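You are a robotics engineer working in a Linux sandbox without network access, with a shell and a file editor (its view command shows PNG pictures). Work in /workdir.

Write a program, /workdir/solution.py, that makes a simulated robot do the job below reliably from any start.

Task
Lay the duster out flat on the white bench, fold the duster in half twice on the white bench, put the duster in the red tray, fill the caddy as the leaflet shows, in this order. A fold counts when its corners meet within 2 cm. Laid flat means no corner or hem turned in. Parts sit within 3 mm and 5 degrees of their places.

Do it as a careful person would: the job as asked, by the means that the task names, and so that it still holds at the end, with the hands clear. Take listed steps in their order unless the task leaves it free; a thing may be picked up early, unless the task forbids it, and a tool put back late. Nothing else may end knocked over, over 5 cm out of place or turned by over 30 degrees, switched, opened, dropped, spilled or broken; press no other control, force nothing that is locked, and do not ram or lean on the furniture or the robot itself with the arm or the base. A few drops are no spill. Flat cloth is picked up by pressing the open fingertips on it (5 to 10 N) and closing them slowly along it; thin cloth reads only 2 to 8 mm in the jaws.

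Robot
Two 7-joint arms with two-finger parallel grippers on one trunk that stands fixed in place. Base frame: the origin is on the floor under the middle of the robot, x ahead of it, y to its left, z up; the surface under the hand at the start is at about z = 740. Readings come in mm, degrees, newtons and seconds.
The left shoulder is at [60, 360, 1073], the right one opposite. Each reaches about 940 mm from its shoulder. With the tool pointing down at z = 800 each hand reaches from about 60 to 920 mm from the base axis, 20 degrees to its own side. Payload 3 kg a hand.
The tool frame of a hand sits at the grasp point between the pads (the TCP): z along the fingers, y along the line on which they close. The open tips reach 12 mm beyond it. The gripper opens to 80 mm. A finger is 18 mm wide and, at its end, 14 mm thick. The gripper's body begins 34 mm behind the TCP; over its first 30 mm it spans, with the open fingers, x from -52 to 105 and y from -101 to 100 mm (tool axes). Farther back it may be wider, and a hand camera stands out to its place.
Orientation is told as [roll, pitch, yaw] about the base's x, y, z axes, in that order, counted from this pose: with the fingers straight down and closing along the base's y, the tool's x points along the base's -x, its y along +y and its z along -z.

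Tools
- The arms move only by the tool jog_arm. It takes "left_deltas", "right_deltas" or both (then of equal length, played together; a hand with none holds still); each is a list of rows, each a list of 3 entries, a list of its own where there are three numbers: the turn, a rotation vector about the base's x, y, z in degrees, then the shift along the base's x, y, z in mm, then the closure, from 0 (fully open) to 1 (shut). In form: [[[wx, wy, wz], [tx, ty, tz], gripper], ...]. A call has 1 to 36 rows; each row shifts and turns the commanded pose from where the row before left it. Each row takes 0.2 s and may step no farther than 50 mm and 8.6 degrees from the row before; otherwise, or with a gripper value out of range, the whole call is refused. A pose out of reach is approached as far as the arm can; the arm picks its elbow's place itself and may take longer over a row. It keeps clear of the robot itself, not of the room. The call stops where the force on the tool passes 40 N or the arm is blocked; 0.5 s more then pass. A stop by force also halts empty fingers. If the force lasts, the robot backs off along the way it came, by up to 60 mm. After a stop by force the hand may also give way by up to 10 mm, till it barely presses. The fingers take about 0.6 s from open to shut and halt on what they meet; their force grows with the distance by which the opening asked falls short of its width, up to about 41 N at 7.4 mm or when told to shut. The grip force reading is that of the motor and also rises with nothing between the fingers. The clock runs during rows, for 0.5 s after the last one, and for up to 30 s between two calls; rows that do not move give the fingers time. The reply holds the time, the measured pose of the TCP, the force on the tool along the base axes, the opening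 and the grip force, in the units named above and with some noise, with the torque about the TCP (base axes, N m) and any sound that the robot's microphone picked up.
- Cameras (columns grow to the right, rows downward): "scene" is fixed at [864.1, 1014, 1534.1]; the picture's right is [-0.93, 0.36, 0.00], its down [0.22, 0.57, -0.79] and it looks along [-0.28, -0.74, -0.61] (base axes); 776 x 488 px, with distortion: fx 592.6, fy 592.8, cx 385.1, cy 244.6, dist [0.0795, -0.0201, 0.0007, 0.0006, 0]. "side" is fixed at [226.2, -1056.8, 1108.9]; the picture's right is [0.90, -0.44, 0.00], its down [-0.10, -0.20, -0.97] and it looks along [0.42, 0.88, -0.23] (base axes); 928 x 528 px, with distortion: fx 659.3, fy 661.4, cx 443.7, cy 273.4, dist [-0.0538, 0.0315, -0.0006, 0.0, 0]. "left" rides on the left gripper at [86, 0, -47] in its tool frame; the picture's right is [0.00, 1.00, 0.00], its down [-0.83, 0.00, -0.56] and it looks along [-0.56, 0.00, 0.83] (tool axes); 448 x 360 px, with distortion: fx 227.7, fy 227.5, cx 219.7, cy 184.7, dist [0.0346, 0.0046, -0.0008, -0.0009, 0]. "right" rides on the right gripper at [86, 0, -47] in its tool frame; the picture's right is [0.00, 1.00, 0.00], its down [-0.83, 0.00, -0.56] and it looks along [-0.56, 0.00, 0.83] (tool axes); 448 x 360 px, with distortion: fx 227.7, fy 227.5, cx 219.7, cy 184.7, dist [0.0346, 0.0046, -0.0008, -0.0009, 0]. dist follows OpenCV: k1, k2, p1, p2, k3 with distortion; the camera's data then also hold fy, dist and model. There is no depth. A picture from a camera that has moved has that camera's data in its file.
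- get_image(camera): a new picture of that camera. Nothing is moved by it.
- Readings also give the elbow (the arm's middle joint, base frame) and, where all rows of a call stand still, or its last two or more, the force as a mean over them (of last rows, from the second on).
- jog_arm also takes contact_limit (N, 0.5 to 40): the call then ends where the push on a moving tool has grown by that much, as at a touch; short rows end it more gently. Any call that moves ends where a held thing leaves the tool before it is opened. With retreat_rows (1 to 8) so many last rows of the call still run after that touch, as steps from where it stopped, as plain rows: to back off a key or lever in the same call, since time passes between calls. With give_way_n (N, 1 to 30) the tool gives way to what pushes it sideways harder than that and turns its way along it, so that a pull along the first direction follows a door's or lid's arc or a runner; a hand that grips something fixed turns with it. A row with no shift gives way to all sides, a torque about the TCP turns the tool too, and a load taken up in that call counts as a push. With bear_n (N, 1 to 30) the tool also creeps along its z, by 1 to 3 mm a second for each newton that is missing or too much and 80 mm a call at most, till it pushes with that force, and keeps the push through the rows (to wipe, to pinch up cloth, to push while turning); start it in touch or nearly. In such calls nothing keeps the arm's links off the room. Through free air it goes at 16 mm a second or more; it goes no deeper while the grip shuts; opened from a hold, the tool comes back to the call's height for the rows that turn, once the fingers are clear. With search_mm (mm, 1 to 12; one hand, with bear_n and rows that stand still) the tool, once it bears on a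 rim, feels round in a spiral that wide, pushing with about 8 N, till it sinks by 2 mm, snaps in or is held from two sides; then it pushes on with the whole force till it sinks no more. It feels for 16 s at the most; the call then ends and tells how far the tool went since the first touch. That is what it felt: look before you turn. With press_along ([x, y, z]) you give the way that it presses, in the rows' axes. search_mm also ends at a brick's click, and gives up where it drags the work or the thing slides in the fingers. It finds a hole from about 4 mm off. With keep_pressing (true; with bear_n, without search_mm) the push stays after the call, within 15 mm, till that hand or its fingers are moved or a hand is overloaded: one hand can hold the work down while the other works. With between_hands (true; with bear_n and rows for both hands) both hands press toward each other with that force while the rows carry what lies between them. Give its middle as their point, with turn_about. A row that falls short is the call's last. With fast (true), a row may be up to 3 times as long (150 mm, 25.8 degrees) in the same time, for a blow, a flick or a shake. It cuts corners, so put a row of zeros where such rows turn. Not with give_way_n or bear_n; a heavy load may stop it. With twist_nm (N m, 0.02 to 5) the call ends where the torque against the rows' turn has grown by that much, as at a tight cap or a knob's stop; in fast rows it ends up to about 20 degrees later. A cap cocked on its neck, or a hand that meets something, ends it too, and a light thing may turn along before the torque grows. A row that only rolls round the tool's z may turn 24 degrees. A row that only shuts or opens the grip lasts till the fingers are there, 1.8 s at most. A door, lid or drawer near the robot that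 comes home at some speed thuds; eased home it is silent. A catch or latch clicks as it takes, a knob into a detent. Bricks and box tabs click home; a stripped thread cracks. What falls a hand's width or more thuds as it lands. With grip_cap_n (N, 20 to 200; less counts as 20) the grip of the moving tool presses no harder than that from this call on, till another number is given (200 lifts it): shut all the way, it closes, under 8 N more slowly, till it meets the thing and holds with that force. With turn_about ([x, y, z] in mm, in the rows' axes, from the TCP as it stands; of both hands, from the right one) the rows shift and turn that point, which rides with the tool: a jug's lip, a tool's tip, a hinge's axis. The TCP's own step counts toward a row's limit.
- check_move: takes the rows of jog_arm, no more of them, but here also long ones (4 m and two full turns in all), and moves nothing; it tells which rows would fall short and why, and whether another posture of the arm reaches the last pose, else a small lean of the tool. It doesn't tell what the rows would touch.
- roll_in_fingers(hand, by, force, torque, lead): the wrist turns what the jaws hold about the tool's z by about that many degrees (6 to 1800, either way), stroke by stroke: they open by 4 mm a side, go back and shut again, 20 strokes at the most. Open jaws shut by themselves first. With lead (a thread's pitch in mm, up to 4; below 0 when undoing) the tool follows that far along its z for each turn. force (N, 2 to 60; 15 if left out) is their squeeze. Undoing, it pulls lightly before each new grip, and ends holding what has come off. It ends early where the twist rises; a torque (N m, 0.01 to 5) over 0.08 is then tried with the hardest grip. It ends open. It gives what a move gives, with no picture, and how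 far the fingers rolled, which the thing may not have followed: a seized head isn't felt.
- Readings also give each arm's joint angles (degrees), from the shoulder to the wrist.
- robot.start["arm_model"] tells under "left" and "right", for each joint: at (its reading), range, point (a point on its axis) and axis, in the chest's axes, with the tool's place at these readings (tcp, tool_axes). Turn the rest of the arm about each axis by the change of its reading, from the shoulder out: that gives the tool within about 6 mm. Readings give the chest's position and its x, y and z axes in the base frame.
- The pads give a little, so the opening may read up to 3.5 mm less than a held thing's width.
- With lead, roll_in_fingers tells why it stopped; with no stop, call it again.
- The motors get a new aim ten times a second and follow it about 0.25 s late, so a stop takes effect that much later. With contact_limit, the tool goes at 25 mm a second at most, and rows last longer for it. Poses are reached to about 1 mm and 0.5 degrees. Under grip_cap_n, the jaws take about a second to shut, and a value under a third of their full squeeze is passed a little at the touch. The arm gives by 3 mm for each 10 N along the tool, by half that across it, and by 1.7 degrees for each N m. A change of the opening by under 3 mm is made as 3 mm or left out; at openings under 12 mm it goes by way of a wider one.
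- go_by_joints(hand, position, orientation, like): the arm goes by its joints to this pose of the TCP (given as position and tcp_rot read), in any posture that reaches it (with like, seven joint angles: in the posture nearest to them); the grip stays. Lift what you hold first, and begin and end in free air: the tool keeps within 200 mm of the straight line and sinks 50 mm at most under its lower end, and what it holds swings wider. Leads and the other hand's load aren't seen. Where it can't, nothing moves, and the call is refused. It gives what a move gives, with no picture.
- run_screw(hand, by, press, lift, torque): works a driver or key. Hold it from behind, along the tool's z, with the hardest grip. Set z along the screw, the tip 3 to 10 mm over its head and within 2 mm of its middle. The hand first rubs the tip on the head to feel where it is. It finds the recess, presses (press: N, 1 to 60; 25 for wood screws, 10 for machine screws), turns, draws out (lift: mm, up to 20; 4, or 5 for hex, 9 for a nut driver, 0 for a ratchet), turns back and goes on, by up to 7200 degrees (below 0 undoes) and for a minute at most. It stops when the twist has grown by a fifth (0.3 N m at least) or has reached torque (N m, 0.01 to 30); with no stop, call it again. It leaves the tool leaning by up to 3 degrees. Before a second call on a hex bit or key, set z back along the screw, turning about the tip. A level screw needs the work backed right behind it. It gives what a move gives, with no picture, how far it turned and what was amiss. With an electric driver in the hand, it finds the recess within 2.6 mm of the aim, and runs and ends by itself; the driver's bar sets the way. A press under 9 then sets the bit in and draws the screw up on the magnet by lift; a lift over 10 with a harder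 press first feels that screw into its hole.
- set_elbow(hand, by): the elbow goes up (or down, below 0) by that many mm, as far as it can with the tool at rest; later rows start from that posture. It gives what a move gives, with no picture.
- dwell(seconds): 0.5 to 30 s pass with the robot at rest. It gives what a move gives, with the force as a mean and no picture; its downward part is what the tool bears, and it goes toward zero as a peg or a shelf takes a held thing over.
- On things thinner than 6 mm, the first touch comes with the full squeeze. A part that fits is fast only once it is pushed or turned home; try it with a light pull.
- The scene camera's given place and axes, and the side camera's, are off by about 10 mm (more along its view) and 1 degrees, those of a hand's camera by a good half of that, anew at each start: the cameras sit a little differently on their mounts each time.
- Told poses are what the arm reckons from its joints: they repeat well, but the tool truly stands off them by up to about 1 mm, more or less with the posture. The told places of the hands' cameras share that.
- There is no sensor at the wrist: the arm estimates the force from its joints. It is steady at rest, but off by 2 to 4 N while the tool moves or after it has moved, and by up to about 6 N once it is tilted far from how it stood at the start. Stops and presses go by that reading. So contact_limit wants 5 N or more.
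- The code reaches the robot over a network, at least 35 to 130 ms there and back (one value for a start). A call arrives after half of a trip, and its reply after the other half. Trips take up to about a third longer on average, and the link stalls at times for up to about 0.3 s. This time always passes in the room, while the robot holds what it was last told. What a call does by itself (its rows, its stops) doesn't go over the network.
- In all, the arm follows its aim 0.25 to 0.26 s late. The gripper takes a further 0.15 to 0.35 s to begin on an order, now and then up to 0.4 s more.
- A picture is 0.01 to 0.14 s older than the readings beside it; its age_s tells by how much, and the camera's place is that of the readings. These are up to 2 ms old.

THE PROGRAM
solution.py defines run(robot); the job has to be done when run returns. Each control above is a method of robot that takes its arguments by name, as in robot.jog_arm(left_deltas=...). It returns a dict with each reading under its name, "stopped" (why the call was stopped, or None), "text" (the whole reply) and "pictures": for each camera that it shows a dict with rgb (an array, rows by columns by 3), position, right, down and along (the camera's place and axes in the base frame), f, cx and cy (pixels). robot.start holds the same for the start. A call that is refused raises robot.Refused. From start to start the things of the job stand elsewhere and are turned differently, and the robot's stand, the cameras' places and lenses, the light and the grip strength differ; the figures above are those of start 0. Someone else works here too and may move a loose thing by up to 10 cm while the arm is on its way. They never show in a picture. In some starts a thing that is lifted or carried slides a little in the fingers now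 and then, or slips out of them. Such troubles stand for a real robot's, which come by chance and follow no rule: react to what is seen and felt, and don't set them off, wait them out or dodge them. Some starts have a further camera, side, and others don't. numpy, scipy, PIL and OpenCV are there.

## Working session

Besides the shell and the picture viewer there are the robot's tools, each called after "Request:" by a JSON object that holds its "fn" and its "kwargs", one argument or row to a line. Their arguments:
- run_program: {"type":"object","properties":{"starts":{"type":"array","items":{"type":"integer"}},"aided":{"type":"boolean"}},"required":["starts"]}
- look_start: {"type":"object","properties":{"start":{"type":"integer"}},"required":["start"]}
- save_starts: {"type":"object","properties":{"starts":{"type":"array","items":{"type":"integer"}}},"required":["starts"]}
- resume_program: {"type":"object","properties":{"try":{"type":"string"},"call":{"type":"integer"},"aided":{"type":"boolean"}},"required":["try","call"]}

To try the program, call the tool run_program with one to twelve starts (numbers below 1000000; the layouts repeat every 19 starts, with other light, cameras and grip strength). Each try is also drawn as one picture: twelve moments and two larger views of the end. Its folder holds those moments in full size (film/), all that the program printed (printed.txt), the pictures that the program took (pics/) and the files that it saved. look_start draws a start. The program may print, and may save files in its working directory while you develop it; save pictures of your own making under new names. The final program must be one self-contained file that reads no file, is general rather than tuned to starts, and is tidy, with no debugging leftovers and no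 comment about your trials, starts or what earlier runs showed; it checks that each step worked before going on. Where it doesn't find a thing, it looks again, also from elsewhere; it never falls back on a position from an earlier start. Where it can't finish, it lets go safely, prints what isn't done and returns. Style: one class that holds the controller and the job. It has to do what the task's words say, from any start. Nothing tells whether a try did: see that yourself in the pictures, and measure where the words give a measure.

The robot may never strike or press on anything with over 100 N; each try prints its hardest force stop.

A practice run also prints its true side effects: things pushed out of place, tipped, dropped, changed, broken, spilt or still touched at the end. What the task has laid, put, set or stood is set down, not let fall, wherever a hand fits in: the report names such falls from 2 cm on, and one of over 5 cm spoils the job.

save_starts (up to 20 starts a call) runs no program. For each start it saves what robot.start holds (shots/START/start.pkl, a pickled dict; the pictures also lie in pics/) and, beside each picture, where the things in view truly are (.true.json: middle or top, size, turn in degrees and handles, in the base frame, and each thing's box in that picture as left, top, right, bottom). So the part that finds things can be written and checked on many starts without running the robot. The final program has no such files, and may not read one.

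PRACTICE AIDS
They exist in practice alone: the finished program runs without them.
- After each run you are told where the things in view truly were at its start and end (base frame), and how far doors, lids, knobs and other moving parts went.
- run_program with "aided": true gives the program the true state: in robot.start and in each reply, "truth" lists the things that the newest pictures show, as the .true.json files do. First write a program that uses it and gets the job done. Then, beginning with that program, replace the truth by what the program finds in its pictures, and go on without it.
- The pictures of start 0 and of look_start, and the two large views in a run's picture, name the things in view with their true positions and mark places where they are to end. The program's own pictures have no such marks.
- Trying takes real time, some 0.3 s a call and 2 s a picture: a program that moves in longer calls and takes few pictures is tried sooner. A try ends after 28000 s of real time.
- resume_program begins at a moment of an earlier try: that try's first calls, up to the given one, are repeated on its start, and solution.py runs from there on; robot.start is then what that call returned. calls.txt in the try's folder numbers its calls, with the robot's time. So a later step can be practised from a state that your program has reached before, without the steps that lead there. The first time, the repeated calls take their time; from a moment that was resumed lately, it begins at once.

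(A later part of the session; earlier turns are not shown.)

```bash
cd /workdir && cat src/c_see.py src/d_survey.py src/e_shape.py
```

```text
    # ---------------------------------------------------------------- cameras

    def picture(self, camera):
        shot = self.robot.get_image(camera=camera)['pictures'][camera]
        view = {'camera': camera, 'rgb': np.asarray(shot['rgb']), 'place': np.array(shot['position'], float),
                'axes': np.column_stack([shot['right'], shot['down'], shot['along']]),
                'focal': np.array([shot['f'], shot.get('fy', shot['f'])]), 'centre': np.array([shot['cx'], shot['cy']]),
                'dist': np.array(shot.get('dist', np.zeros(5)), float)}
        return self.toned(view)

    def toned(self, view):
        """Adds each pixel's tone against the bench, whose shading is fitted as a smooth field."""
        soft = cv2.GaussianBlur(view['rgb'].astype(np.float32), (0, 0), 0.7) + 4
        rows, columns = np.indices(soft.shape[:2])
        x, y = columns / soft.shape[1] - 0.5, rows / soft.shape[0] - 0.5
        terms = np.stack([np.ones_like(x), x, y, x * x, x * y, y * y], -1)
        u, v = columns[:CLEAR_ROWS:6, ::6].ravel(), rows[:CLEAR_ROWS:6, ::6].ravel()
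        ground, light, basis = self.on_level(view, np.column_stack([u, v]), BENCH), np.log(soft[v, u]), terms[v, u]
        grey = np.ptp(light, axis=1) < 0.3
        likely = grey & (ground[:, 0] > 250) & (ground[:, 0] < 950) & (np.abs(ground[:, 1]) < 620)
        likely = likely if likely.sum() > 50 else np.ones_like(grey)
        keep = likely & (light.mean(1) > np.percentile(light[likely].mean(1), 75) - 0.25)
        for _ in range(3):
            field = np.linalg.solve(basis[keep].T @ basis[keep] + np.diag([1e-6] + [0.3] * 5), basis[keep].T @ light[keep])
            keep = likely & (np.abs(light - basis @ field).max(1) < 0.15)
        red, green, blue = np.moveaxis(soft / np.exp(terms @ field), -1, 0)
        total = red + green + blue
        tones = np.stack([np.log(total / 3), (red - green) / total, ((red + green) / 2 - blue) / total], -1)
        return dict(view, soft=soft, tones=tones.astype(np.float32))

    def lens(self, view, mount=None):
        """The camera's place and axes, corrected by what is known of its mount."""
        mount = self.mount[view['camera']] if mount is None else mount
        return view['place'] + view['axes'] @ mount[:3], view['axes'] @ spin(mount[3:])

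    def project(self, view, points, mount=None):
        place, axes = self.lens(view, mount)
        local = (np.asarray(points, float) - place) @ axes
        depth = np.maximum(local[..., 2], 1e-3)
        x, y = np.clip(local[..., 0] / depth, -3, 3), np.clip(local[..., 1] / depth, -3, 3)
        k1, k2, p1, p2, k3 = view['dist']
        r2 = np.minimum(x * x + y * y, 2.5)
        radial = 1 + r2 * (k1 + r2 * (k2 + r2 * k3))
        return np.stack([x * radial + 2 * p1 * x * y + p2 * (r2 + 2 * x * x),
                         y * radial + p1 * (r2 + 2 * y * y) + 2 * p2 * x * y], -1) * view['focal'] + view['centre']

    def on_level(self, view, pixels, z):
        """Where the lines of sight through these pixels meet the level z."""
        (fx, fy), (cx, cy) = view['focal'], view['centre']
        flat = cv2.undistortPoints(np.asarray(pixels, float).reshape(-1, 1, 2), np.array([[fx, 0, cx], [0, fy, cy], [0, 0, 1]]), view['dist'])
        place, axes = self.lens(view)
        lines = np.column_stack([flat[:, 0], np.ones(len(flat))]) @ axes.T
        return place + lines * ((z - place[2]) / np.minimum(lines[:, 2], -1e-3))[:, None]

    def tones_at(self, view, points):
        """The tones seen at these points, and which of them lie in the picture clear of the fingers."""
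        u, v = np.moveaxis(np.rint(self.project(view, points)).astype(int), -1, 0)
        seen = (u >= 0) & (u < view['rgb'].shape[1]) & (v >= 0) & (v < CLEAR_ROWS)
        return view['tones'][v * seen, u * seen], seen

    @staticmethod
    def aim(target, out, distance, slant=0.0):
        """The hand pose whose camera sees `target` clear of the fingers, from `slant` degrees toward `out`."""
        turn = facing(out, slant - 24)
        toward = spin(slant * np.cross(UP, unit(at(out, 0)))) @ UP
        return target + toward * distance - turn @ CAMERA, turn

    # ---------------------------------------------------------------- finding things

    @staticmethod
    def yellow(view):
        """For each pixel, the share of it that is duster."""
        red, green, blue = np.moveaxis(cv2.GaussianBlur(view['rgb'].astype(np.float32), (0, 0), 0.8), -1, 0)
        chroma = np.minimum(red, green) - blue
        sure = (chroma > 0.17 * (red + green + blue) + 6) & (green > 0.68 * red) & (green < 1.15 * red)
        sure = cv2.erode(sure.astype(np.uint8), np.ones((3, 3), np.uint8)).astype(np.float32)
        weight = cv2.blur(sure, (9, 9))
        level = cv2.blur(chroma * sure, (9, 9)) / np.maximum(weight, 1e-4)
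        return np.where(weight > 0.02, np.maximum(np.clip(chroma / np.maximum(level, 1), 0, 1), sure), 0).astype(np.float32)

    @staticmethod
    def red(view):
        return view['tones'][..., 1] * 2.5

    def patch(self, view, colour, height):
        """The outline of the largest patch of a colour on the bench, counter-clockwise with a point every 2 mm."""
        fine = cv2.resize(colour(view), None, fx=3, fy=3, interpolation=cv2.INTER_CUBIC)
        best, most, (low, high) = None, 7000.0, self.bench_area(0)
        for contour in cv2.findContours((fine > 0.5).astype(np.uint8), cv2.RETR_EXTERNAL, cv2.CHAIN_APPROX_NONE)[0]:
            if len(contour) > 200:
                points = self.on_level(view, (contour[:, 0] - 1.0) / 3, BENCH + height)[:, :2]
                size = cv2.contourArea(points.astype(np.float32))
                if size > most and np.all((low < points.mean(0)) & (points.mean(0) < high)):
                    best, most = points, size
        return None if best is None else evenly(np.mean([np.roll(best, k, 0) for k in range(-3, 4)], 0), 2.0)

    def likeness(self, views, marks, poses):
        """How well the marks match the pictures at each of these poses, from 0 to 1."""
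        cos, sin = np.cos(np.radians(poses[:, 2:])), np.sin(np.radians(poses[:, 2:]))
        points, normals = (np.stack([cos * m[:, 0] - sin * m[:, 1], sin * m[:, 0] + cos * m[:, 1], 0 * cos + m[:, 2]], -1) for m in (marks, marks[:, 3:]))
        points += np.column_stack([poses[:, :2], np.full(len(poses), BENCH)])[:, None]
        colour = np.hypot(marks[:, 7], marks[:, 8])
        spread = np.column_stack([0.07 + 0.28 * np.abs(marks[:, 6]) + colour, 0.016 + 0.27 * np.abs(marks[:, 7:9])])
        weight = np.maximum(marks[:, 9], 0) * (1 + 30 * colour)
        total, cover = 0.0, 0.15 * len(views)
        for view in views:
            tones, seen = self.tones_at(view, points)
            match = np.exp(-0.5 * (((tones - marks[:, 6:9]) / spread) ** 2).sum(-1)) * seen
            front = (normals * unit(self.lens(view)[0] - points)).sum(-1)
            own = weight * np.maximum(front - 0.15, 0)
            ring = (marks[:, 9] < 0) & (front < 0.15)
            share = (own * seen).sum(1) / (own.sum(1) + 1e-9)
            total = total + (own * match).sum(1) / (own.sum(1) + 1e-9) - 0.8 * share * (ring * match).sum(1) / (ring.sum(1) + 1e-9)
            cover = cover + share
        return total / cover

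    def search(self, views, thing, low, high, step, taken=None):
        """The best pose of a thing in a region, away from the points `taken`, with its likeness."""
        cells = np.stack(np.meshgrid(np.arange(low[0], high[0], step), np.arange(low[1], high[1], step), [thing['yaws'][len(thing['yaws']) // 2]]), -1).reshape(-1, 3)
        if taken is not None:
            cells = cells[cKDTree(taken[:, :2]).query(cells[:, :2], distance_upper_bound=20)[0] > 16]
        if not len(cells):
            return np.r_[low[:2], 0], 0.0
        cells = cells[np.argsort(-self.likeness(views, thing['key'], cells))[:250 if step < 10 else 700]]
        poses = np.array([(x, y, yaw) for x, y, _ in cells for yaw in thing['yaws']], float)
        turning = len(thing['yaws']) > 1
        moves = np.array([(x, y, yaw) for x in (-step, 0, step) for y in (-step, 0, step) for yaw in ((-12, 0, 12) if turning else (0,))])
        for scale in (0.5, 0.3, 0.15):
            poses = (poses[np.argsort(-self.likeness(views, thing['marks'], poses))[:6], None] + moves * scale).reshape(-1, 3)
        scores = self.likeness(views, thing['marks'], poses)
        return poses[np.argmax(scores)], scores.max()

    def edges(self, view, thing, pose, reach):
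        """Points on the thing's rim as seen, their outward directions, and the brightness steps found next to them."""
        hull = thing['hull']
        pixels = self.project(view, posed(hull, pose))
        ring = cv2.convexHull(pixels.astype(np.float32), returnPoints=False)[:, 0]
        points, normals = [], []
        for a, b in zip(ring, np.roll(ring, -1)):
            step = pixels[b] - pixels[a]
            count = int(np.clip(np.linalg.norm(step) / 3, 1, 60))
            trim = 0.06 if count > 4 else 0.0
            points += [hull[a] + (hull[b] - hull[a]) * (trim + (1 - 2 * trim) * (k + 0.5) / count) for k in range(count)]
            normals += [unit([step[1], -step[0]])] * count
        points, normals = np.array(points), np.array(normals)
        spots = self.project(view, posed(points, pose))
        offsets = np.arange(-reach - 1, reach + 1.1, 0.5)
        probes = (spots[:, None] + normals[:, None] * offsets[:, None]).astype(np.float32)
        colours = cv2.remap(view['soft'], probes[..., 0], probes[..., 1], cv2.INTER_LINEAR)
        slope = (colours[:, 4:] - colours[:, :-4]).sum(2)
        marks = thing['marks'][thing['marks'][:, 9] > 0]
        if marks[0, 6] > 0:
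            slope *= np.where(points[:, 2] > thing['height'] - 1, -1, 1)[:, None] if thing['upright'] else 1
        peak = np.clip(np.argmax(slope * np.exp(-(offsets[2:-2] / reach) ** 2 / 2), 1), 1, slope.shape[1] - 2)
        before, top, after = (slope[np.arange(len(peak)), peak + k] for k in (-1, 0, 1))
        shift = offsets[2 + peak] + 0.25 * np.clip((after - before) / np.maximum(2 * top - before - after, 1e-3), -2, 2)
        keep = (top > 22) & (spots > 3).all(1) & (spots[:, 0] < view['rgb'].shape[1] - 4) & (spots[:, 1] < CLEAR_ROWS + 8)
        return points[keep], normals[keep], (spots + normals * shift[:, None])[keep]

    def settle(self, views, thing, pose, reaches=(5, 3, 2), hand=None):
        """Fits the thing's rim to the pictures, and a hand's camera mount with it; also tells each view's agreement."""
        values = np.r_[pose, 0.0, self.mount[hand] if hand else []]
        for reach in reaches:
            found = [self.edges(view, thing, values[:3], reach) for view in views]

            def misfits(x):
                return [((self.project(view, posed(points, x), x[4:] if hand else None) - steps) * normals).sum(1) + x[3]
                        for view, (points, normals, steps) in zip(views, found)]

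            def misfit(x):
                return np.concatenate(misfits(x) + [(x[:3] - pose) * 0.01, x[3:4] * 2, x[4:] * np.array([0.04] * 3 + [0.5] * 3)[:len(x) - 4]])

            values = least_squares(misfit, values, loss='cauchy', f_scale=reach / 5).x
            if hand:
                self.mount[hand] = values[4:]
        return values[:3], np.array([np.mean(np.abs(m) < 0.8) if len(m) > 8 else np.nan for m in misfits(values)])

    def label_side(self, views, pose):
        """The caddy's pose, turned so that its dark pockets lie where they should."""
        rims = np.array([at(POCKETS[name], RIM) + ray(a) * PARTS[name]['girth'] * 0.42
                         for name in PARTS if PARTS[name]['round'] for a in range(0, 360, 20)])

        def lightness(candidate):
            return np.mean(np.concatenate([tones[seen, 0] for tones, seen in (self.tones_at(v, posed(rims, candidate)) for v in views)]))

        return min((pose, pose + [0, 0, 180]), key=lightness)

    def bench_edge(self, views, start, way):
        """How far the bench's top reaches from `start` along `way`."""
        runs = np.arange(0.0, 500.0, 4.0)
        points = at(start, BENCH) + runs[:, None, None] * way + np.linspace(-110, 110, 12)[:, None] * np.cross(UP, way)
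        dark, count = 0, 0
        for view in views:
            tones, seen = self.tones_at(view, points)
            dark = dark + (seen & (tones[..., 0] < -0.4) & (np.abs(tones[..., 2]) < 0.06) & (tones[..., 1] < 0.06)).sum(1)
            count = count + seen.sum(1)
        ends = np.flatnonzero((dark > 0.55 * count) | (count == 0))
        return runs[ends[0] if len(ends) else -1] - 10


    # ---------------------------------------------------------------- the survey

    def look(self, **aims):
        """Takes each named hand to its (target, side, distance, slant) and returns the hands' pictures in turn."""
        self.move({h: [self.risen(h, 980), self.aim(at(spot, BENCH), ray(out), distance, slant) + (0.0,)]
                   for h, (spot, out, distance, slant) in aims.items()}, rest=1)
        return [self.picture(h) for h in aims]

    def bench_area(self, margin):
        """The lowest and highest x and y on the bench, less a margin; generous while its edges aren't known."""
        if self.right_edge is None:
            return (300, -650), (960, 650)
        low = np.array([self.near_edge, self.right_edge])
        return low + margin, low + (BENCH_DEPTH - margin, BENCH_WIDTH - margin)

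    def hunt_caddy(self, views):
        """The caddy's rough pose, from these pictures or from further ones."""
        latest = views
        for spot in ((520, 300), (620, 100), (620, 480), (450, 480), (450, 50), None):
            pose, score = self.search(latest, CADDY, *self.bench_area(60), 16)
            self.note('hunt', pose.round(), round(score, 2))
            if score > 0.38:
                return pose
            if spot is not None:
                latest = [self.look(left=(spot, out, 520, 10))[0] for out in (180, 120)]
                views += latest
        raise GiveUp('the caddy was not found')

    def part_stations(self):
        x = self.near_edge + 150
        return [((x, 140), 130, 400, 15), ((x, 440), 200, 400, 15), ((x + 70, 280), 180, 500, 0)]

    def caddy_stations(self, caddy):
        return [(caddy, 260, 340, 10), (caddy - 80 * AHEAD, 90, 390, 20), (caddy, 10, 370, 0)]

    def fit_caddy(self, views, pose, hand=None):
        pose = self.search(views, CADDY, pose - 40, pose + 41, 10)[0]
        pose, agreement = self.settle(views, CADDY, pose, (12, 6, 3, 2), hand)
        self.things['caddy'] = CADDY, self.label_side(views, pose)
        self.note('caddy', pose.round(1), agreement.round(2), self.mount['left'].round(1))

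    def survey(self):
        """Finds everything on the bench and works out how the hands' cameras truly sit."""
        self.move({h: self.risen(h, 1100) for h in HANDS})
        left, _ = self.look(left=((520, 280), 180, 500, 0), right=((540, -330), 180, 500, 0))
        tray, right = self.see_tray((540, -330), 500.0)
        left, right = [left], [right]

        def look_on(*stations):
            for pair in zip(*stations):
                for views, view in zip((left, right), self.look(**dict(zip(HANDS, pair)))):
                    views.append(view)

        self.near_edge = tray[0] - self.bench_edge(right, tray, -AHEAD)
        look_on(self.part_stations(), [(tray - 170 * ACROSS, 180, 420, 0), (tray + 210 * ACROSS, 180, 440, 0)])
        self.right_edge = tray[1] - self.bench_edge(right, tray, -ACROSS)
        caddy = self.hunt_caddy(left)
        look_on(self.caddy_stations(caddy), [(tray, 180, 300, 0), (tray + 40 * ACROSS, 330, 400, 5), (tray, 270, 330, 10)])
        self.fit_caddy(left, caddy, 'left')
        tray, agreement = self.settle(right, TRAY, tray, (12, 6, 3, 2), 'right')
        self.things['tray'] = TRAY, tray
        self.near_edge = tray[0] - self.bench_edge(right, tray, -AHEAD)
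        self.right_edge = tray[1] - self.bench_edge(right, tray, -ACROSS)
        self.note('tray', tray.round(1), agreement.round(2), self.mount['right'].round(1), 'edges', round(self.near_edge), round(self.right_edge))
        pose, score = self.search(left, LEAFLET, (self.near_edge + 300, -150), (self.near_edge + BENCH_DEPTH, 600), 8)
        if score > 0.3:
            self.things['leaflet'] = LEAFLET, pose
        heap = self.patch(right[2], self.yellow, 2.0)
        heap = self.see_duster(np.array([self.near_edge + 250, 0, 0])) if heap is None else heap
        self.find_parts(left, list(PARTS), heap)
        return heap

    def blanked(self, view, heap):
        """The picture with the heaped duster painted over, since its colour is near the brush's."""
        bulk = np.vstack([heap[::8] + BENCH * UP, heap[::8] * 0.8 + heap.mean(0) * 0.2 + (BENCH + 55) * UP])
        cover = cv2.convexHull(self.project(view, bulk).astype(np.int32))
        return dict(view, tones=cv2.fillConvexPoly(view['tones'].copy(), cover, (0, 0, 0)))

    def find_parts(self, views, names, heap=None):
        """Finds these parts, the clearest first; one that is faint or may have fallen is looked at from close by."""
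        for name in names:
            self.things.pop(name, None)

        def best(name, pictures):
            if name == 'brush' and heap is not None:
                pictures = [self.blanked(view, heap) for view in pictures]
            low, high = self.bench_area(8)
            return max(((thing,) + self.search(pictures, thing, low + (0, 300), high - (150, 0), 6, self.skins())
                        for thing in [UPRIGHT[name]] + LYING[name] * (self.misses[name] > 0)), key=lambda find: find[2])

        found = {name: best(name, views) for name in names}
        for name in sorted(names, key=lambda n: -found[n][2]):
            thing, pose, score = found[name]
            if np.linalg.norm(self.skins()[:, :2] - pose[:2], axis=1).min() < 14:
                thing, pose, score = best(name, views)
            seen = views
            for spot in [pose] + [(self.near_edge + x, y) for x, y in ((150, 140), (150, 440), (200, -100))]:
                if score > 0.3 and (seen is not views or not self.misses[name]):
                    break
                seen = [self.look(left=(spot, out, 330, 22))[0] for out in (150, 260)]
                thing, pose, score = best(name, seen)
            self.note('part', name, thing['upright'], pose.round(), round(found[name][2], 2), round(score, 2), self.probe(name, pose))
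            if score > 0.25:
                self.things[name] = thing, self.settle(seen, thing, pose)[0]

    # ---------------------------------------------------------------- the tray

    def see_tray(self, near=None, distance=400.0):
        """Looks down on the tray, from elsewhere too if it isn't at `near`; returns its pose and the picture."""
        near = self.things['tray'][1] if near is None else near
        others = [(560, -330), (820, -450), (560, -50), (450, -480)]
        for tries in range(8):
            view = self.look(right=(near, 180, distance, np.clip((near[0] - 620) / 9, 0, 36)))[0]
            outline = self.patch(view, self.red, TRAY['height'])
            if outline is None:
                near, distance = others[tries % len(others)], 500.0
                continue
            near, sides, yaw = cv2.minAreaRect(outline[:, :2].astype(np.float32))
            self.note('see_tray', np.round(near), np.round(sides), round(yaw))
            if np.abs(np.subtract(sides, TRAY['girth'])).max() < 28:
                pose = self.settle([view], TRAY, np.r_[near, wrap(yaw, 90)], (8, 4, 2))[0]
                self.things['tray'] = TRAY, pose
                self.note('tray', pose.round(1), self.probe('tray', pose))
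                return pose, view
            distance = 500.0
        raise GiveUp('the red tray was not found')

    def slide_tray(self, goal):
        """Takes the tray by its rim and slides it to `goal`, in stages if no one hold reaches."""
        for _ in range(6):
            tray = self.see_tray()[0]
            if gap(tray, goal) < 16:
                return
            holds = []
            for side in range(0, 360, 90):
                outward = ray(tray[2] + side)
                place = at(tray, BENCH + 21) + outward * 121
                turn = facing(self.out_for('right', place, outward))
                for share in np.arange(1, 0.2, -0.1):
                    travel = at(goal[:2] - tray[:2], 0) * share
                    if all(300 < gap(p, SHOULDER['right']) < 778 for p in (place, place + travel)):
                        holds.append((share + 0.2 * abs(unit(travel) @ outward), place, turn, travel))
                        break
            for _, place, turn, travel in sorted(holds, key=lambda hold: -hold[0]):
                down = [(at(place, 900), turn, 0.72), (at(place, BENCH + 46),)]
                along = [(place + travel + UP,)]
                if not self.reachable({'right': down + along}):
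                    continue
                if self.move({'right': down}) and self.move({'right': (place,)}, 6, contact_limit=8):
                    self.jaws({'right': 0})
                    if 1.5 < self.width('right') < 9:
                        self.tray_home = tray if self.tray_home is None else self.tray_home
                        self.move({'right': along}, 30)
                        self.things['tray'] = TRAY, tray + at(self.place('right') - place, 0)
                    self.jaws({'right': 20})
                self.shift({'right': 60 * UP})
                break
        raise GiveUp('the tray could not be slid to its place')

    # ---------------------------------------------------------------- the duster's shape

    def see_duster(self, near, distance=470.0, height=2.0):
        """Looks down on the duster, from elsewhere too if it isn't at `near`, and returns its outline."""
        self.move({h: self.risen(h, 900) for h in HANDS})
        for hand in HANDS:
            self.unwind(hand)
        others = [np.array([self.near_edge + x, y, 0]) for x, y in ((200, -300), (250, -20), (350, -400), (250, -150))]
        for tries in range(7):
            self.move({'left': REST['left'] + (0.0,), 'right': self.aim(at(near, BENCH), -AHEAD, distance) + (0.0,)}, rest=1)
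            outline = self.patch(self.picture('right'), self.yellow, height)
            if outline is None:
                near, distance = others[tries % len(others)], 520.0
                continue
            low, high = outline.min(0), outline.max(0)
            if tries > 3 or (max(near[0] - low[0], high[0] - near[0]) < 0.52 * distance and gap((low + high) / 2, near) < 130):
                return outline
            near, distance = np.clip((low + high) / 2, (420, -520, 0), (720, 40, 0)), max(distance, high[0] - low[0] + 40)
        raise GiveUp('the duster was not found on the bench')

    @staticmethod
    def spread(outline):
        """The share of the duster's full area that an outline covers."""
        return cv2.contourArea(outline[:, :2].astype(np.float32)) / SIDE ** 2

    @staticmethod
    def depth_in(outline, point):
        return cv2.pointPolygonTest(outline[:, :2].astype(np.float32), (float(point[0]), float(point[1])), True)

    @staticmethod
    def straight(outline, index, way, limit, slack):
        """How far the outline runs straight from a point, in which direction and through where."""
        points = outline[(index + way * np.arange(3, int(limit / 2) + 1)) % len(outline)]
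        count = 12
        while count < len(points):
            along = unit(points[count] - points[0])
            if np.abs(np.cross(points[:count] - points[0], along)[:, 2]).max() > slack:
                break
            count += 1
        count = max(12, count - 3)
        along = np.linalg.svd(points[:count] - points[:count].mean(0), full_matrices=False)[2][0]
        return 2.0 * (count + 2), along * np.sign(along @ (points[count - 1] - points[0])), points[:count].mean(0)

    def corners(self, outline):
        """The outline's pointed places, each with its two edges."""
        back, on = np.roll(outline, 12, 0) - outline, np.roll(outline, -12, 0) - outline
        opening = np.degrees(np.arctan2(np.cross(on, back)[:, 2], (on * back).sum(1))) % 360
        found = []
        for index in np.flatnonzero(opening < 135):
            if opening[index] > opening[(index + np.arange(-10, 11)) % len(outline)].min():
                continue
            (run0, edge0, mean0), (run1, edge1, mean1) = (self.straight(outline, index, way, 110, 5) for way in (-1, 1))
            angle = (heading(edge0) - heading(edge1)) % 360
            tip = outline[index]
            if 30 < angle < 140:
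                cross = mean0 + edge0 * np.cross(mean1 - mean0, edge1)[2] / np.cross(edge0, edge1)[2]
                tip = cross if gap(cross, tip) < 9 else tip
            found.append({'index': index, 'tip': tip, 'back': edge0, 'on': edge1, 'angle': angle, 'run': min(run0, run1),
                          'blunt': gap(tip, outline[index])})
        return found

    def sheet(self, outline, length, breadth, slack, blunt):
        """The four corners, a long side first, of an outline that is a clean rectangle of this size; else None."""
        box = np.column_stack([cv2.boxPoints(cv2.minAreaRect(outline[:, :2].astype(np.float32))), np.zeros(4)])
        box = box if np.cross(box[1] - box[0], box[2] - box[1])[2] > 0 else box[::-1]
        for _ in range(2):
            lines = []
            for a, b in zip(box, np.roll(box, -1, 0)):
                run, off = (outline - a) @ unit(b - a), np.cross(unit(b - a), outline - a)[:, 2]
                points = outline[(run > 12) & (run < gap(a, b) - 12) & (np.abs(off) < 25)]
                if len(points) < 20:
                    return None
                lines.append((points.mean(0), np.linalg.svd(points - points.mean(0), full_matrices=False)[2][0]))
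            box = np.array([m + e * np.cross(n - m, f)[2] / np.cross(e, f)[2] for (m, e), (n, f) in zip(lines[-1:] + lines[:-1], lines)])
        box = box if gap(box[0], box[1]) > gap(box[1], box[2]) else np.roll(box, 1, 0)
        sides = np.linalg.norm(box - np.roll(box, -1, 0), axis=1)
        stray = max(abs(self.depth_in(box, point)) for point in outline)
        cut = max(np.linalg.norm(outline - corner, axis=1).min() for corner in box)
        self.note('sheet', box[:, :2].round().astype(int).tolist(), sides.round(), 'stray %.1f cut %.1f' % (stray, cut))
        return box if np.abs(sides - [length, breadth] * 2).max() < slack and stray < slack and cut < blunt else None
```

```bash
cd /workdir && cat src/g_caddy.py src/h_main.py dev.py e15.py e16.py mk.sh; cat seq.py top.py
```

```text
    # ---------------------------------------------------------------- filling the caddy

    def pocket(self, name):
        caddy = self.things['caddy'][1]
        return np.r_[posed(at(POCKETS[name], 0), caddy)[:2], caddy[2]]

    def see_parts(self, loose):
        """Looks over the caddy and the parts afresh; returns those that aren't in their pockets."""
        views = [self.look(left=station)[0] for station in self.part_stations()]
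        caddy = self.hunt_caddy(views)
        views += [self.look(left=station)[0] for station in self.caddy_stations(caddy)]
        self.fit_caddy(views, caddy)
        seated = {name: self.likeness(views[-3:], SEATED[name]['marks'], self.pocket(name)[None])[0] for name in PARTS}
        self.note('seated', {n: (n not in loose, round(float(s), 2)) for n, s in seated.items()})
        loose = [name for name in PARTS if seated[name] < (0.42 if name in loose and self.misses[name] else 1 if name in loose else 0.12)]
        for name in set(PARTS) - set(loose):
            self.things[name] = SEATED[name], self.pocket(name)
        self.find_parts(views, loose)
        return loose

    def room(self, place, turn, opening, points):
        """The worth of a pose of the left hand: its clearance, less a little for a wound wrist."""
        if not self.in_range('left', place, turn):
            return -10.0
        return min(self.clearance(place, turn, opening, points, 3), 14) - max(0, self.wound('left', place, turn) - 80) / 12

    def grips(self, name):
        """Ways to take a part and set it in its pocket, the roomiest first: the hand's side at each, and its lean."""
        part, pose = self.things[name]
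        points, height, pocket = self.skins(name), BENCH + part['height'] - 11, self.pocket(name)
        takes = range(0, 360, 15) if part['round'] else pose[2] + np.array([90, 270])
        puts = range(0, 360, 15) if part['round'] else pocket[2] + np.array([90, 270])
        found = []
        for lean in (0, 10, -10, 20, -20, 28, -28):
            taking = {a: self.room(at(pose, height), facing(ray(a), lean), part['neck'] + 22, points) for a in takes}
            putting = {a: self.room(at(pocket, height + FLOOR), facing(ray(a), lean), part['neck'] + 9, points) for a in puts}
            found += [(min(taking[a], putting[b]) + (taking[a] + putting[b]) / 8 - abs(lean) / 10 - abs(wrap(a - b)) / 120, a, b, lean)
                      for a in takes for b in puts if min(taking[a], putting[b]) > 1]
        return sorted(found, reverse=True)

    def fallen_grips(self, name):
        """Ways to lift a fallen part and stand it on a free spot or, failing that, to lay it there turned to suit the hand."""
        part, pose = self.things[name]
        points, head = self.skins(name), spin(pose[2] * UP) @ part['turn'] @ UP
        opening = np.ptp(posed(part['hull'], pose) @ np.cross(UP, head)) + 22
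        spots = np.array([(self.near_edge + x, y, 0) for x in range(110, 231, 30) for y in range(-60, 421, 30)], float)
        spot = spots[np.argmax(np.minimum(cKDTree(points[:, :2]).query(spots[:, :2])[0], 140) + spots[:, 1] / 100)]
        found = []
        for reach, lean, side in product((part['height'] - 14, part['height'] * 0.6), (50, 40, 20, 0, -20, -40), (1, -1)):
            place = posed(part['origin'], pose) + head * reach
            place, turn = at(place, max(place[2], BENCH + 17)), facing(head * side, lean * side)
            taking, stands = self.room(place, turn, opening, points), lean >= 40
            for bearing in range(0, 360, 30) if stands else [225 - heading(head)]:
                put = at(spot, BENCH + reach) if stands else at(spot, place[2])
                put_turn = spin(bearing * UP) @ spin(90 * stands * np.cross(head, UP)) @ turn
                least = min(taking, self.room(put, put_turn, opening, points)) if taking > 1 else 0
                if least > 1:
                    found.append((min(least, 8) + 6 * stands + reach / 40 - abs(wrap(bearing)) / 100, place, turn, put, put_turn, opening))
        return sorted(found, key=lambda grip: -grip[0])

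    def stand_up(self, grips):
        """Lifts a fallen part by the first of these grips that the arm can make, and sets it down again."""
        for _, place, turn, put, put_turn, opening in grips[:12] + grips[12::6]:
            down = [(at(place, 960), turn, 1 - opening / 80), (place + 40 * UP,)]
            over = [(at(place, 960),), (at(put, 960), put_turn), (put + 18 * UP,)]
            if self.reachable({'left': down + [(place,)] + over}):
                break
        else:
            return
        self.note('stand_up', place.round(), turn[:, 2].round(2), put.round(), put_turn[:, 2].round(2))
        if self.move({'left': [self.risen('left', 960)] + down}) and self.move({'left': (place,)}, 6, contact_limit=8):
            self.jaws({'left': 0})
            self.note('gripped', self.width('left'))
            if self.holds('left') and not self.move({'left': over}, 25) and self.holds('left'):
                self.move({'left': [self.risen('left', 960), down[0][:2], (place + 18 * UP,)]}, 25)
            if self.holds('left'):
                self.shift({'left': -32 * UP}, step=3, contact_limit=6)
        self.jaws({'left': opening})
        self.move({'left': self.risen('left', 960)}, 20)
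        self.move({'left': REST['left']})

    def headroom(self, name, start, end):
        """How high a part's foot has to be to pass over what stands between two places."""
        points = self.skins(name, 'leaflet')
        path = np.linspace(start[:2], end[:2], 40)
        near = cKDTree(path).query(points[:, :2])[0] < PARTS[name]['girth'] / 2 + 22
        return points[near, 2].max(initial=BENCH) + 18

    def take(self, name, side, lean):
        """Looks at a part from just over it and grips it; returns the hand's place, or None."""
        part, pose = self.things[name]
        height, opening = BENCH + part['height'] - 11, part['neck'] + 22
        self.move({'left': [self.risen('left', 900), (at(pose, 910), facing(ray(side), lean), 0.0)]})
        self.move({'left': (at(pose, max(height + 62, 885)),)}, rest=1)
        views = [self.picture('left')]
        rough, score = self.search(views, part, pose - 12, pose + 12, 3)
        fine, agreement = self.settle(views, part, pose if gap(rough, pose) < 5 else rough, (8, 5, 3))
        self.note('take', name, side, lean, round(score, 2), (fine - pose).round(1), agreement.round(2), self.probe(name, fine))
        if score < 0.12:
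            return None
        side += 0 if part['round'] else wrap(fine[2] - pose[2], 180)
        self.things[name] = part, fine
        if not (self.move({'left': (at(fine, height + 30), facing(ray(side), lean), 1 - opening / 80)}, 20) and
                self.move({'left': (at(fine, height),)}, 6, contact_limit=8)):
            return None
        self.jaws({'left': 0})
        self.note('gripped', self.width('left'), self.now['left_wrist_force'])
        return self.place('left') if -6 < self.width('left') - part['neck'] < 6 else None

    def seat(self, name, side, lean):
        """Lowers the held part into its pocket, feeling for the opening if it meets the rim; tells whether it went in."""
        floor = BENCH + PARTS[name]['height'] - 11 + FLOOR
        depth = RIM - FLOOR
        if not self.move({'left': (at(self.pocket(name), floor + depth + 6), facing(ray(side), lean))}, 12, contact_limit=8, rest=2) and not self.holds('left'):
            return False
        bias = float(np.clip(self.now['left_wrist_force'][2], -5, 5))
        if not self.move({'left': (at(self.pocket(name), floor + depth - 10),)}, 2.5, contact_limit=5) and self.holds('left'):
            self.jog({'left': [[[0, 0, 0], [0, 0, 0], 1.0]] * 3}, bear_n=9 + bias, search_mm=5, press_along=[0, 0, -1])
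            self.note('searched', (self.place('left') - at(self.pocket(name), floor)).round(1), self.now['text'][:200])
        if self.holds('left') and self.place('left')[2] < floor + depth - 6:
            self.move({'left': (at(self.place('left'), floor - 4),)}, 3, contact_limit=6)
        self.note('seat', name, (self.place('left') - at(self.pocket(name), floor)).round(1), self.now['left_wrist_force'], self.width('left'))
        return self.holds('left') and self.place('left')[2] < floor + 13

    def release(self, name):
        self.jaws({'left': PARTS[name]['neck'] + 9})
        self.move({'left': [(self.place('left') + 25 * UP,), self.risen('left', 900)]}, 20)

    def next_part(self, loose):
        """The part to take next, with its grips: the first of the leaflet's present row that leaves the hand room."""
        choices = []
        for name in loose:
            grips = [] if name not in self.things else self.grips(name) if self.things[name][0]['upright'] else self.fallen_grips(name)
            if grips:
                choices.append((min(grips[0][0], 9) - 20 * (POCKETS[name][1] < 0) - 3 * self.misses[name], name, grips))
                if choices[-1][0] in (9, -11):
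                    break
        return max(choices, key=lambda choice: choice[0], default=(0, None, []))[1:]

    def put_in(self, name, grips):
        """Moves one part from the bench into its pocket; tells whether that worked."""
        pose, hold = self.things[name][1], PARTS[name]['height'] - 11
        for _, take, put, lean in grips[:60:5]:
            pocket = self.pocket(name)
            level = max(self.headroom(name, pose, pocket) + hold, BENCH + hold + RIM + 30)
            taking, putting = facing(ray(take), lean), facing(ray(put), lean)
            if self.reachable({'left': [(at(pose, 910), taking), (at(pose, BENCH + hold),), (at(pose, level),),
                                        (at(pocket, level), putting), (at(pocket, BENCH + hold),)]}):
                break
        else:
            return False
        origin = self.take(name, take, lean)
        if origin is None:
            self.jaws({'left': min(80, max(self.width('left'), PARTS[name]['neck'] + 22))})
            self.move({'left': self.risen('left', 900)}, 20)
            return False
        taking, level = self.turn('left'), max(level, 885)
        if self.move({'left': [(at(origin, level),), (at(pocket, level), putting)]}, 30, rest=1):
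            caddy = self.things['caddy'][1]
            fine, agreement = self.settle([self.picture('left')], CADDY, caddy, (6, 3, 2))
            self.note('caddy', put, (fine - caddy).round(1), agreement.round(2), self.probe('caddy', fine), self.probe('pocket', name, fine))
            if agreement[0] > 0.4:
                self.things['caddy'] = CADDY, fine
                if self.seat(name, put + fine[2] - caddy[2], lean):
                    self.release(name)
                    self.things[name] = SEATED[name], self.pocket(name)
                    return True
        if self.holds('left'):
            self.move({'left': [self.risen('left', level), (at(origin, level), taking), (origin + 16 * UP,)]}, 30)
            self.move({'left': (origin - 3 * UP,)}, 3, contact_limit=6)
        self.release(name)
        return False

    def fill_caddy(self):
        """Sets the parts in their pockets in the leaflet's order, looking everything over after a mishap and at the end."""
        self.move({'right': [self.risen('right', 950), REST['right']]})
        loose, fresh = list(PARTS), False
        while True:
            self.unwind('left')
            if not (fresh and loose):
                loose = self.see_parts(loose)
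            if not loose:
                return
            hopeful = [name for name in loose if self.misses[name] < 7]
            if not hopeful:
                raise GiveUp('not in the caddy: ' + ', '.join(loose))
            name, grips = self.next_part(hopeful)
            upright = name is not None and self.things[name][0]['upright']
            fresh = upright and self.put_in(name, grips)
            if name is not None and not upright:
                self.stand_up(grips)
            self.note('PUT', name, upright, fresh, grips[0][0] if grips else None)
            for tried in [name] if name else hopeful:
                self.misses[tried] += 0.5 if fresh else 1 if name else 2
            if fresh:
                loose.remove(name)

    # ---------------------------------------------------------------- the job

    def put_duster_away(self, near):
        """Clears room on the bench by sliding the tray aside, then flattens, folds and stows the duster."""
        self.parking = np.array([min(self.near_edge + BENCH_DEPTH - 120, 955), self.right_edge + 147, 0])
        standing = self.skins('tray', 'leaflet')
        self.zone = np.array([min(max(self.near_edge + 185, 520), self.parking[0] - 318),
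                              np.clip(standing[:, 1].min() - 285, self.right_edge + 330, -220), 0])
        self.note('zone', self.zone.round(), 'parking', self.parking.round())
        self.move({'left': REST['left']})
        for _ in range(8):
            for _ in range(4):
                if self.tray_home is None or gap(self.things['tray'][1], self.parking) < 40:
                    break
                outline = self.see_duster(near)
                if np.abs(outline - at(self.things['tray'][1], 0)).max(1).min() > 130:
                    break
                self.draw_out(outline, None)
            self.slide_tray(self.parking)
            packet = self.fold_twice(self.flatten(self.see_duster(near)))
            if packet is not None and self.stow(packet):
                return
            near = self.zone
        raise GiveUp('the duster is not folded and in the tray')

    def stand_clear(self):
        """Sets down whatever a hand still holds and takes both hands up and away."""
        for hand in HANDS:
            if self.holds(hand):
                self.move({hand: (at(self.place(hand), TOUCH + 10),)}, 5, contact_limit=6)
                self.jaws({hand: min(80, self.width(hand) + 30)})
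            self.move({hand: self.risen(hand, 980)})
        self.move({h: REST[h] + (0.0,) for h in HANDS})

    def work(self):
        steps = ['lay the duster flat, fold it twice and put it in the tray', 'fill the caddy']
        try:
            heap = self.survey()
            try:
                self.put_duster_away(heap.mean(0))
                steps.pop(0)
            finally:
                if self.tray_home is not None:
                    self.slide_tray(self.tray_home)
            self.fill_caddy()
            print('The job is done.')
        except (GiveUp, self.robot.Refused) as reason:
            print('Not done: %s (%s).' % ('; '.join(steps), reason))
        self.stand_clear()


import time, pickle, json, traceback
class TimeUp(Exception): pass
class Spy:
    def __init__(s, robot): s.r = robot; s.start = robot.start; s.Refused = robot.Refused; s.truth = {}; s.n = 0; s.take(robot.start); s.t0 = time.time(); s.limit = 1e9
    def take(s, rep):
        for t in rep.get('truth', []) or []: s.truth[t['name'] + ('_top' if 'top' in t else '')] = t
        return rep
    def __getattr__(s, k):
        def f(**kw):
            if time.time() - s.t0 > s.limit: raise TimeUp()
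            s.n += 1
            return s.take(getattr(s.r, k)(**kw))
        return f
class Dev(Job):
    push, deep, hem_holds = 8.0, (50, 58), ((13, 10), (13, 10))
    fold_hold, short, share, tilt, sweep, gape = (13, 10), (27, 27), 0.5, 0.0, 8.0, 36.0
    arc = ((0.12, 55), (0.32, 102), (0.5, 116), (0.68, 102), (0.86, 56), (0.97, 22), (1, 9))
    stow_route, slack = ((190, 820), (90, 815), (20, 795), (0, 774)), 5
    def adopt(j):
        j.robot.get_image(camera='scene'); T = j.T
        B = T['white bench_top']['top']; j.near_edge, j.right_edge = B[0] - 340, B[1] - 590
        j.things['tray'] = TRAY, np.array([min(j.near_edge + 560, 955), j.right_edge + 147, 0]); j.things['caddy'] = CADDY, j.true('caddy')
        j.tray_home = np.array([B[0] - 150, B[1] - 325, 0])
        for k in PARTS:
            if j.true(k) is not None: j.things[k] = UPRIGHT[k], j.true(k)
        key = min(MOUNTS, key=lambda m: gap(m[0], j.true('caddy')))
        j.mount = {h: np.array(m) for h, m in zip(HANDS, key[1:])}
        j.parking = j.things['tray'][1].copy()
        j.zone = np.array([min(max(j.near_edge + 185, 520), min(j.near_edge + 560, 955) - 318), np.clip(j.skins('tray')[:, 1].min() - 285, j.right_edge + 330, -220), 0])
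    last = None
    def laid(self, kind, ends): pass
    def __init__(self, robot):
        self.t0 = time.time(); self.shots = []
        super().__init__(Spy(robot)); self.T = self.robot.truth
        self.rng = np.random.default_rng(int(self.place('left').sum() * 10 + self.place('right').sum() * 7))
    def note(self, *a):
        if a:
            with open('log.txt', 'a') as f: print('[%3d %5.1f|%4.0f]' % (self.robot.n, self.now['time'], time.time() - self.t0), *a, file=f)
    def picture(self, cam):
        w = super().picture(cam); v = {k: x for k, x in w.items() if k not in ('soft', 'tones')}
        v['truth'] = json.loads(json.dumps(self.T)); v['n'] = self.robot.n; v['mount'] = self.mount[cam].copy()
        v['last'] = self.last; v['tcp'] = self.place(cam); v['turn'] = self.turn(cam); v['width'] = self.width(cam)
        with open('views.pkl', 'ab') as f: pickle.dump(v, f)
        return w
    def true(self, name):
        for k, t in self.T.items():
            if k.split()[-1] == name: return np.r_[t['centre'][:2], t.get('yaw', 0)]
    def probe(self, a=None, b=None, c=None):
        if not self.T: return ''
        if isinstance(a, str) and a == 'pocket': return 'pocket err %s' % (posed(at(POCKETS[b], 0), c) - posed(at(POCKETS[b], 0), self.true('caddy')))[:2].round(1)
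        if isinstance(a, str):
            if self.true(a) is None: return ''
            e = b - self.true(a); e[2] = wrap(e[2], 90 if a == 'tray' else 180); return 'err %s' % e.round(1)
        c = np.array(self.T['duster']['own_corners'], float)
        if a is None: return 'spread %.0f %s' % (max(np.linalg.norm(p - q) for p in c for q in c), (c - c.mean(0)).round().astype(int).tolist())
        k = np.argsort(c @ a); c = c[k]
        return [((p - q if p[2] > q[2] else q - p) @ np.column_stack([np.cross(a, UP), a, UP])).round().tolist() for p, q in (c[:2], c[2:])]
    def see_duster(self, *a, **k):
        o = super().see_duster(*a, **k); d = self.T.get('duster')
        if d: self.note('TRUE', np.array(d['own_corners'], int).tolist(), 'top', d['top_z'], 'open', d['lies_open'])
        self.vary()
        return o
    def vary(self): pass
    def survey(self):
        heap = super().survey()
        if self.T:
            B = self.T['white bench_top']['top']
            self.note('SURVEY edges', round(self.near_edge - B[0] + 340), round(self.right_edge - B[1] + 590), {k: (p - self.true(k))[:2].round(1).tolist() for k, (_, p) in self.things.items() if k != 'leaflet' and self.true(k) is not None})
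        return heap
def guarded(j, limit, f):
    j.robot.limit = limit
    try: f()
    except (GiveUp, TimeUp) as e: j.note('END', repr(e))
    except Exception: j.note('CRASH', traceback.format_exc())
    else: j.note('END ok')

class Exp(Dev):
    def setup(j):
        r = j.rng
        j.short = (25, 20)
        j.tilt = float(r.choice([0, 14]))
        j.stow_route = [((190, 820), (90, 815), (20, 795), (0, 774)), ((250, 850), (170, 868), (110, 860), (60, 835), (20, 798), (0, 774))][int(r.random() < 0.6)]
        j.topple = list(r.choice(list(PARTS), 2, replace=False))
        j.note('SETUP', j.tilt, j.stow_route, j.topple)
    def vary(j):
        j.slack = float(j.rng.choice([6, 22]))
    def laid(j, kind, ends):
        j.note('LAID', kind, 'slack', j.slack, round(gap(j.place('left'), j.place('right'))))
        j.last = dict(kind=kind, slack=j.slack, at={h: j.place(h) for h in HANDS})
    def put_in(j, name, grips):
        if name not in j.topple: return super().put_in(name, grips)
        j.topple.remove(name)
        _, take, put, lean = grips[0]
        o = j.take(name, take, lean)
        if o is not None:
            d = unit(at(j.pocket(name), 0) - at(o, 0)); t = ray(j.rng.uniform(0, 360))
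            j.move({'left': [(o + 70 * UP,), (o + 70 * UP + 15 * d, spin(28 * t) @ j.turn('left'))]}, 30)
            j.note('DROP', name)
        j.jaws({'left': 70}); j.move({'left': j.risen('left', 950)})
        return False
def run(robot):
    j = Exp(robot); j.setup()
    guarded(j, 3500, j.work)

class Exp(Dev):
    def snap(j, tag):
        j.last = tag
        for h in HANDS: j.picture(h)
        j.last = None
    def jog(j, rows, **o):
        r = next(iter(rows.values()))
        if j.film and len(r) == 9 and r[-1][2] == 1.0 and r[0][2] < 0.6:
            for a, b in ((0, 3), (3, 9)):
                super().jog({h: x[a:b] for h, x in rows.items()}); j.snap('close%d' % b)
            return True
        return super().jog(rows, **o)
    def take_up_slack(j, *a):
        j.snap('hang'); return super().take_up_slack(*a)
    def let_go(j, drifts, opening=44.0):
        j.snap('down')
        j.jaws({h: 16 for h in HANDS}, 2); j.snap('open16')
        j.move({h: (j.place(h) + 10 * AHEAD, None, 1 - opening / 80) for h in HANDS}, 3); j.snap('open44')
        j.shift({h: 70 * UP for h in HANDS})
def go(j):
    j.adopt(); j.film = True; j.slack = 6
    for hold in ((13, 10), (13, 0)):
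        j.hem_holds = (hold, hold)
        j.lay_out(j.whole_hems(j.see_duster(j.zone)), 'hem')
    j.see_duster(j.zone)
def run(robot):
    j = Exp(robot); j.film = False
    guarded(j, 900, lambda: go(j))
#!/bin/sh
cat src/[a-h]_*.py > core.py; cat core.py mounts_dev.py dev.py "$1" > solution.py; python3 -m py_compile solution.py
import sys,re,glob
for d in sys.argv[1:]:
  for p in sorted(glob.glob('runs/'+d)):
    out=[]
    for l in open(p+'/log.txt'):
        n=l[1:l.index(' ',2 if l[1]!=' ' else 4)].strip() if l[0]=='[' else ''
        m=l[l.find('] ')+2:]
        if m.startswith('TRUE'): out.append('(%s)'%m.split()[-1][1:] if m.split()[-1]!='1.0' else '(1)')
        elif m.startswith('draw_out'): out.append('D')
        elif m.startswith('DO'): out.append({'hem':'H','edge':'E','ends':'T'}[m.split()[1]]+'@'+n)
        elif m.startswith('LAID hem'): out.append('s'+m.split()[3][:-2])
        elif m.startswith('pinched') and (': 0.0' in m): out.append('miss')
        elif m.startswith('sheet'): out.append('{%s %s}'%(re.search(r'stray (\d+)',m)[1],re.search(r'cut (\d+)',m)[1]))
        elif m.startswith('set_down'): out.append('SETDOWN')
        elif m.startswith('NOREACH'): out.append('nr')
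        elif m.startswith('SHORT'): out.append('short')
        elif m.startswith('FOLD1'): out.append('FOLD1')
        elif m.startswith('PACKET'): out.append('P'+m.split()[2])
    s=' '.join(out).replace(' (','(').replace(' s6','s6').replace(' s22','s22')
    s=re.sub(r'(nr )+nr',lambda m:'nr*%d'%m[0].count('nr'),s)
    z=[l for l in open(p+'/log.txt') if '] zone' in l]
    print(p[5:],z[0].split('zone')[1][:13] if z else '',s,'\n')
# top-down rectified views: python3 top.py cols px_per_mm run[:a-b] ...
import sys,numpy as np,cv2
from views import load,grid
exec(open('core.py').read())
J=Job.__new__(Job); J.mount={}
def rect(v,c=None,half=260,s=0.8,z=742):
    if c is None:
        c=np.array(v['truth']['duster']['centre'][:2])
    n=int(2*half*s); g=(np.arange(n)+.5)/s-half
    X=c[0]-g[:,None]+0*g[None]; Y=c[1]-g[None]+0*g[:,None]
    uv=J.project(v,np.stack([X,Y,X*0+z],-1),v.get('mount',np.zeros(6))).astype(np.float32)
    im=cv2.remap(v['rgb'],uv[...,0],uv[...,1],cv2.INTER_CUBIC)
    return im,(lambda p:(int((c[1]-p[1]+half)*s),int((c[0]-p[0]+half)*s)))
if __name__=='__main__':
    ims=[];L=[]
    for d in sys.argv[3:]:
        d,_,sel=d.partition(':'); V=load('runs/'+d)
        if sel:
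            if '-' in sel: a,b=map(int,sel.split('-')); V=[v for v in V if a<=v['n']<=b]
            else: V=[v for v in V if v['n'] in map(int,sel.split(','))]
        for v in V:
            if 'duster' not in v['truth']: continue
            im,f=rect(v,s=float(sys.argv[2]),half=230)
            for k,p in enumerate(v['truth']['duster']['own_corners']): cv2.circle(im,f(p),2,(255,0,0) if p[2]<746 else (0,0,255),-1)
            ims.append(im); L.append('%s %d'%(d[9:],v['n']))
    grid(ims,int(sys.argv[1]),1.0,labels=L)
```

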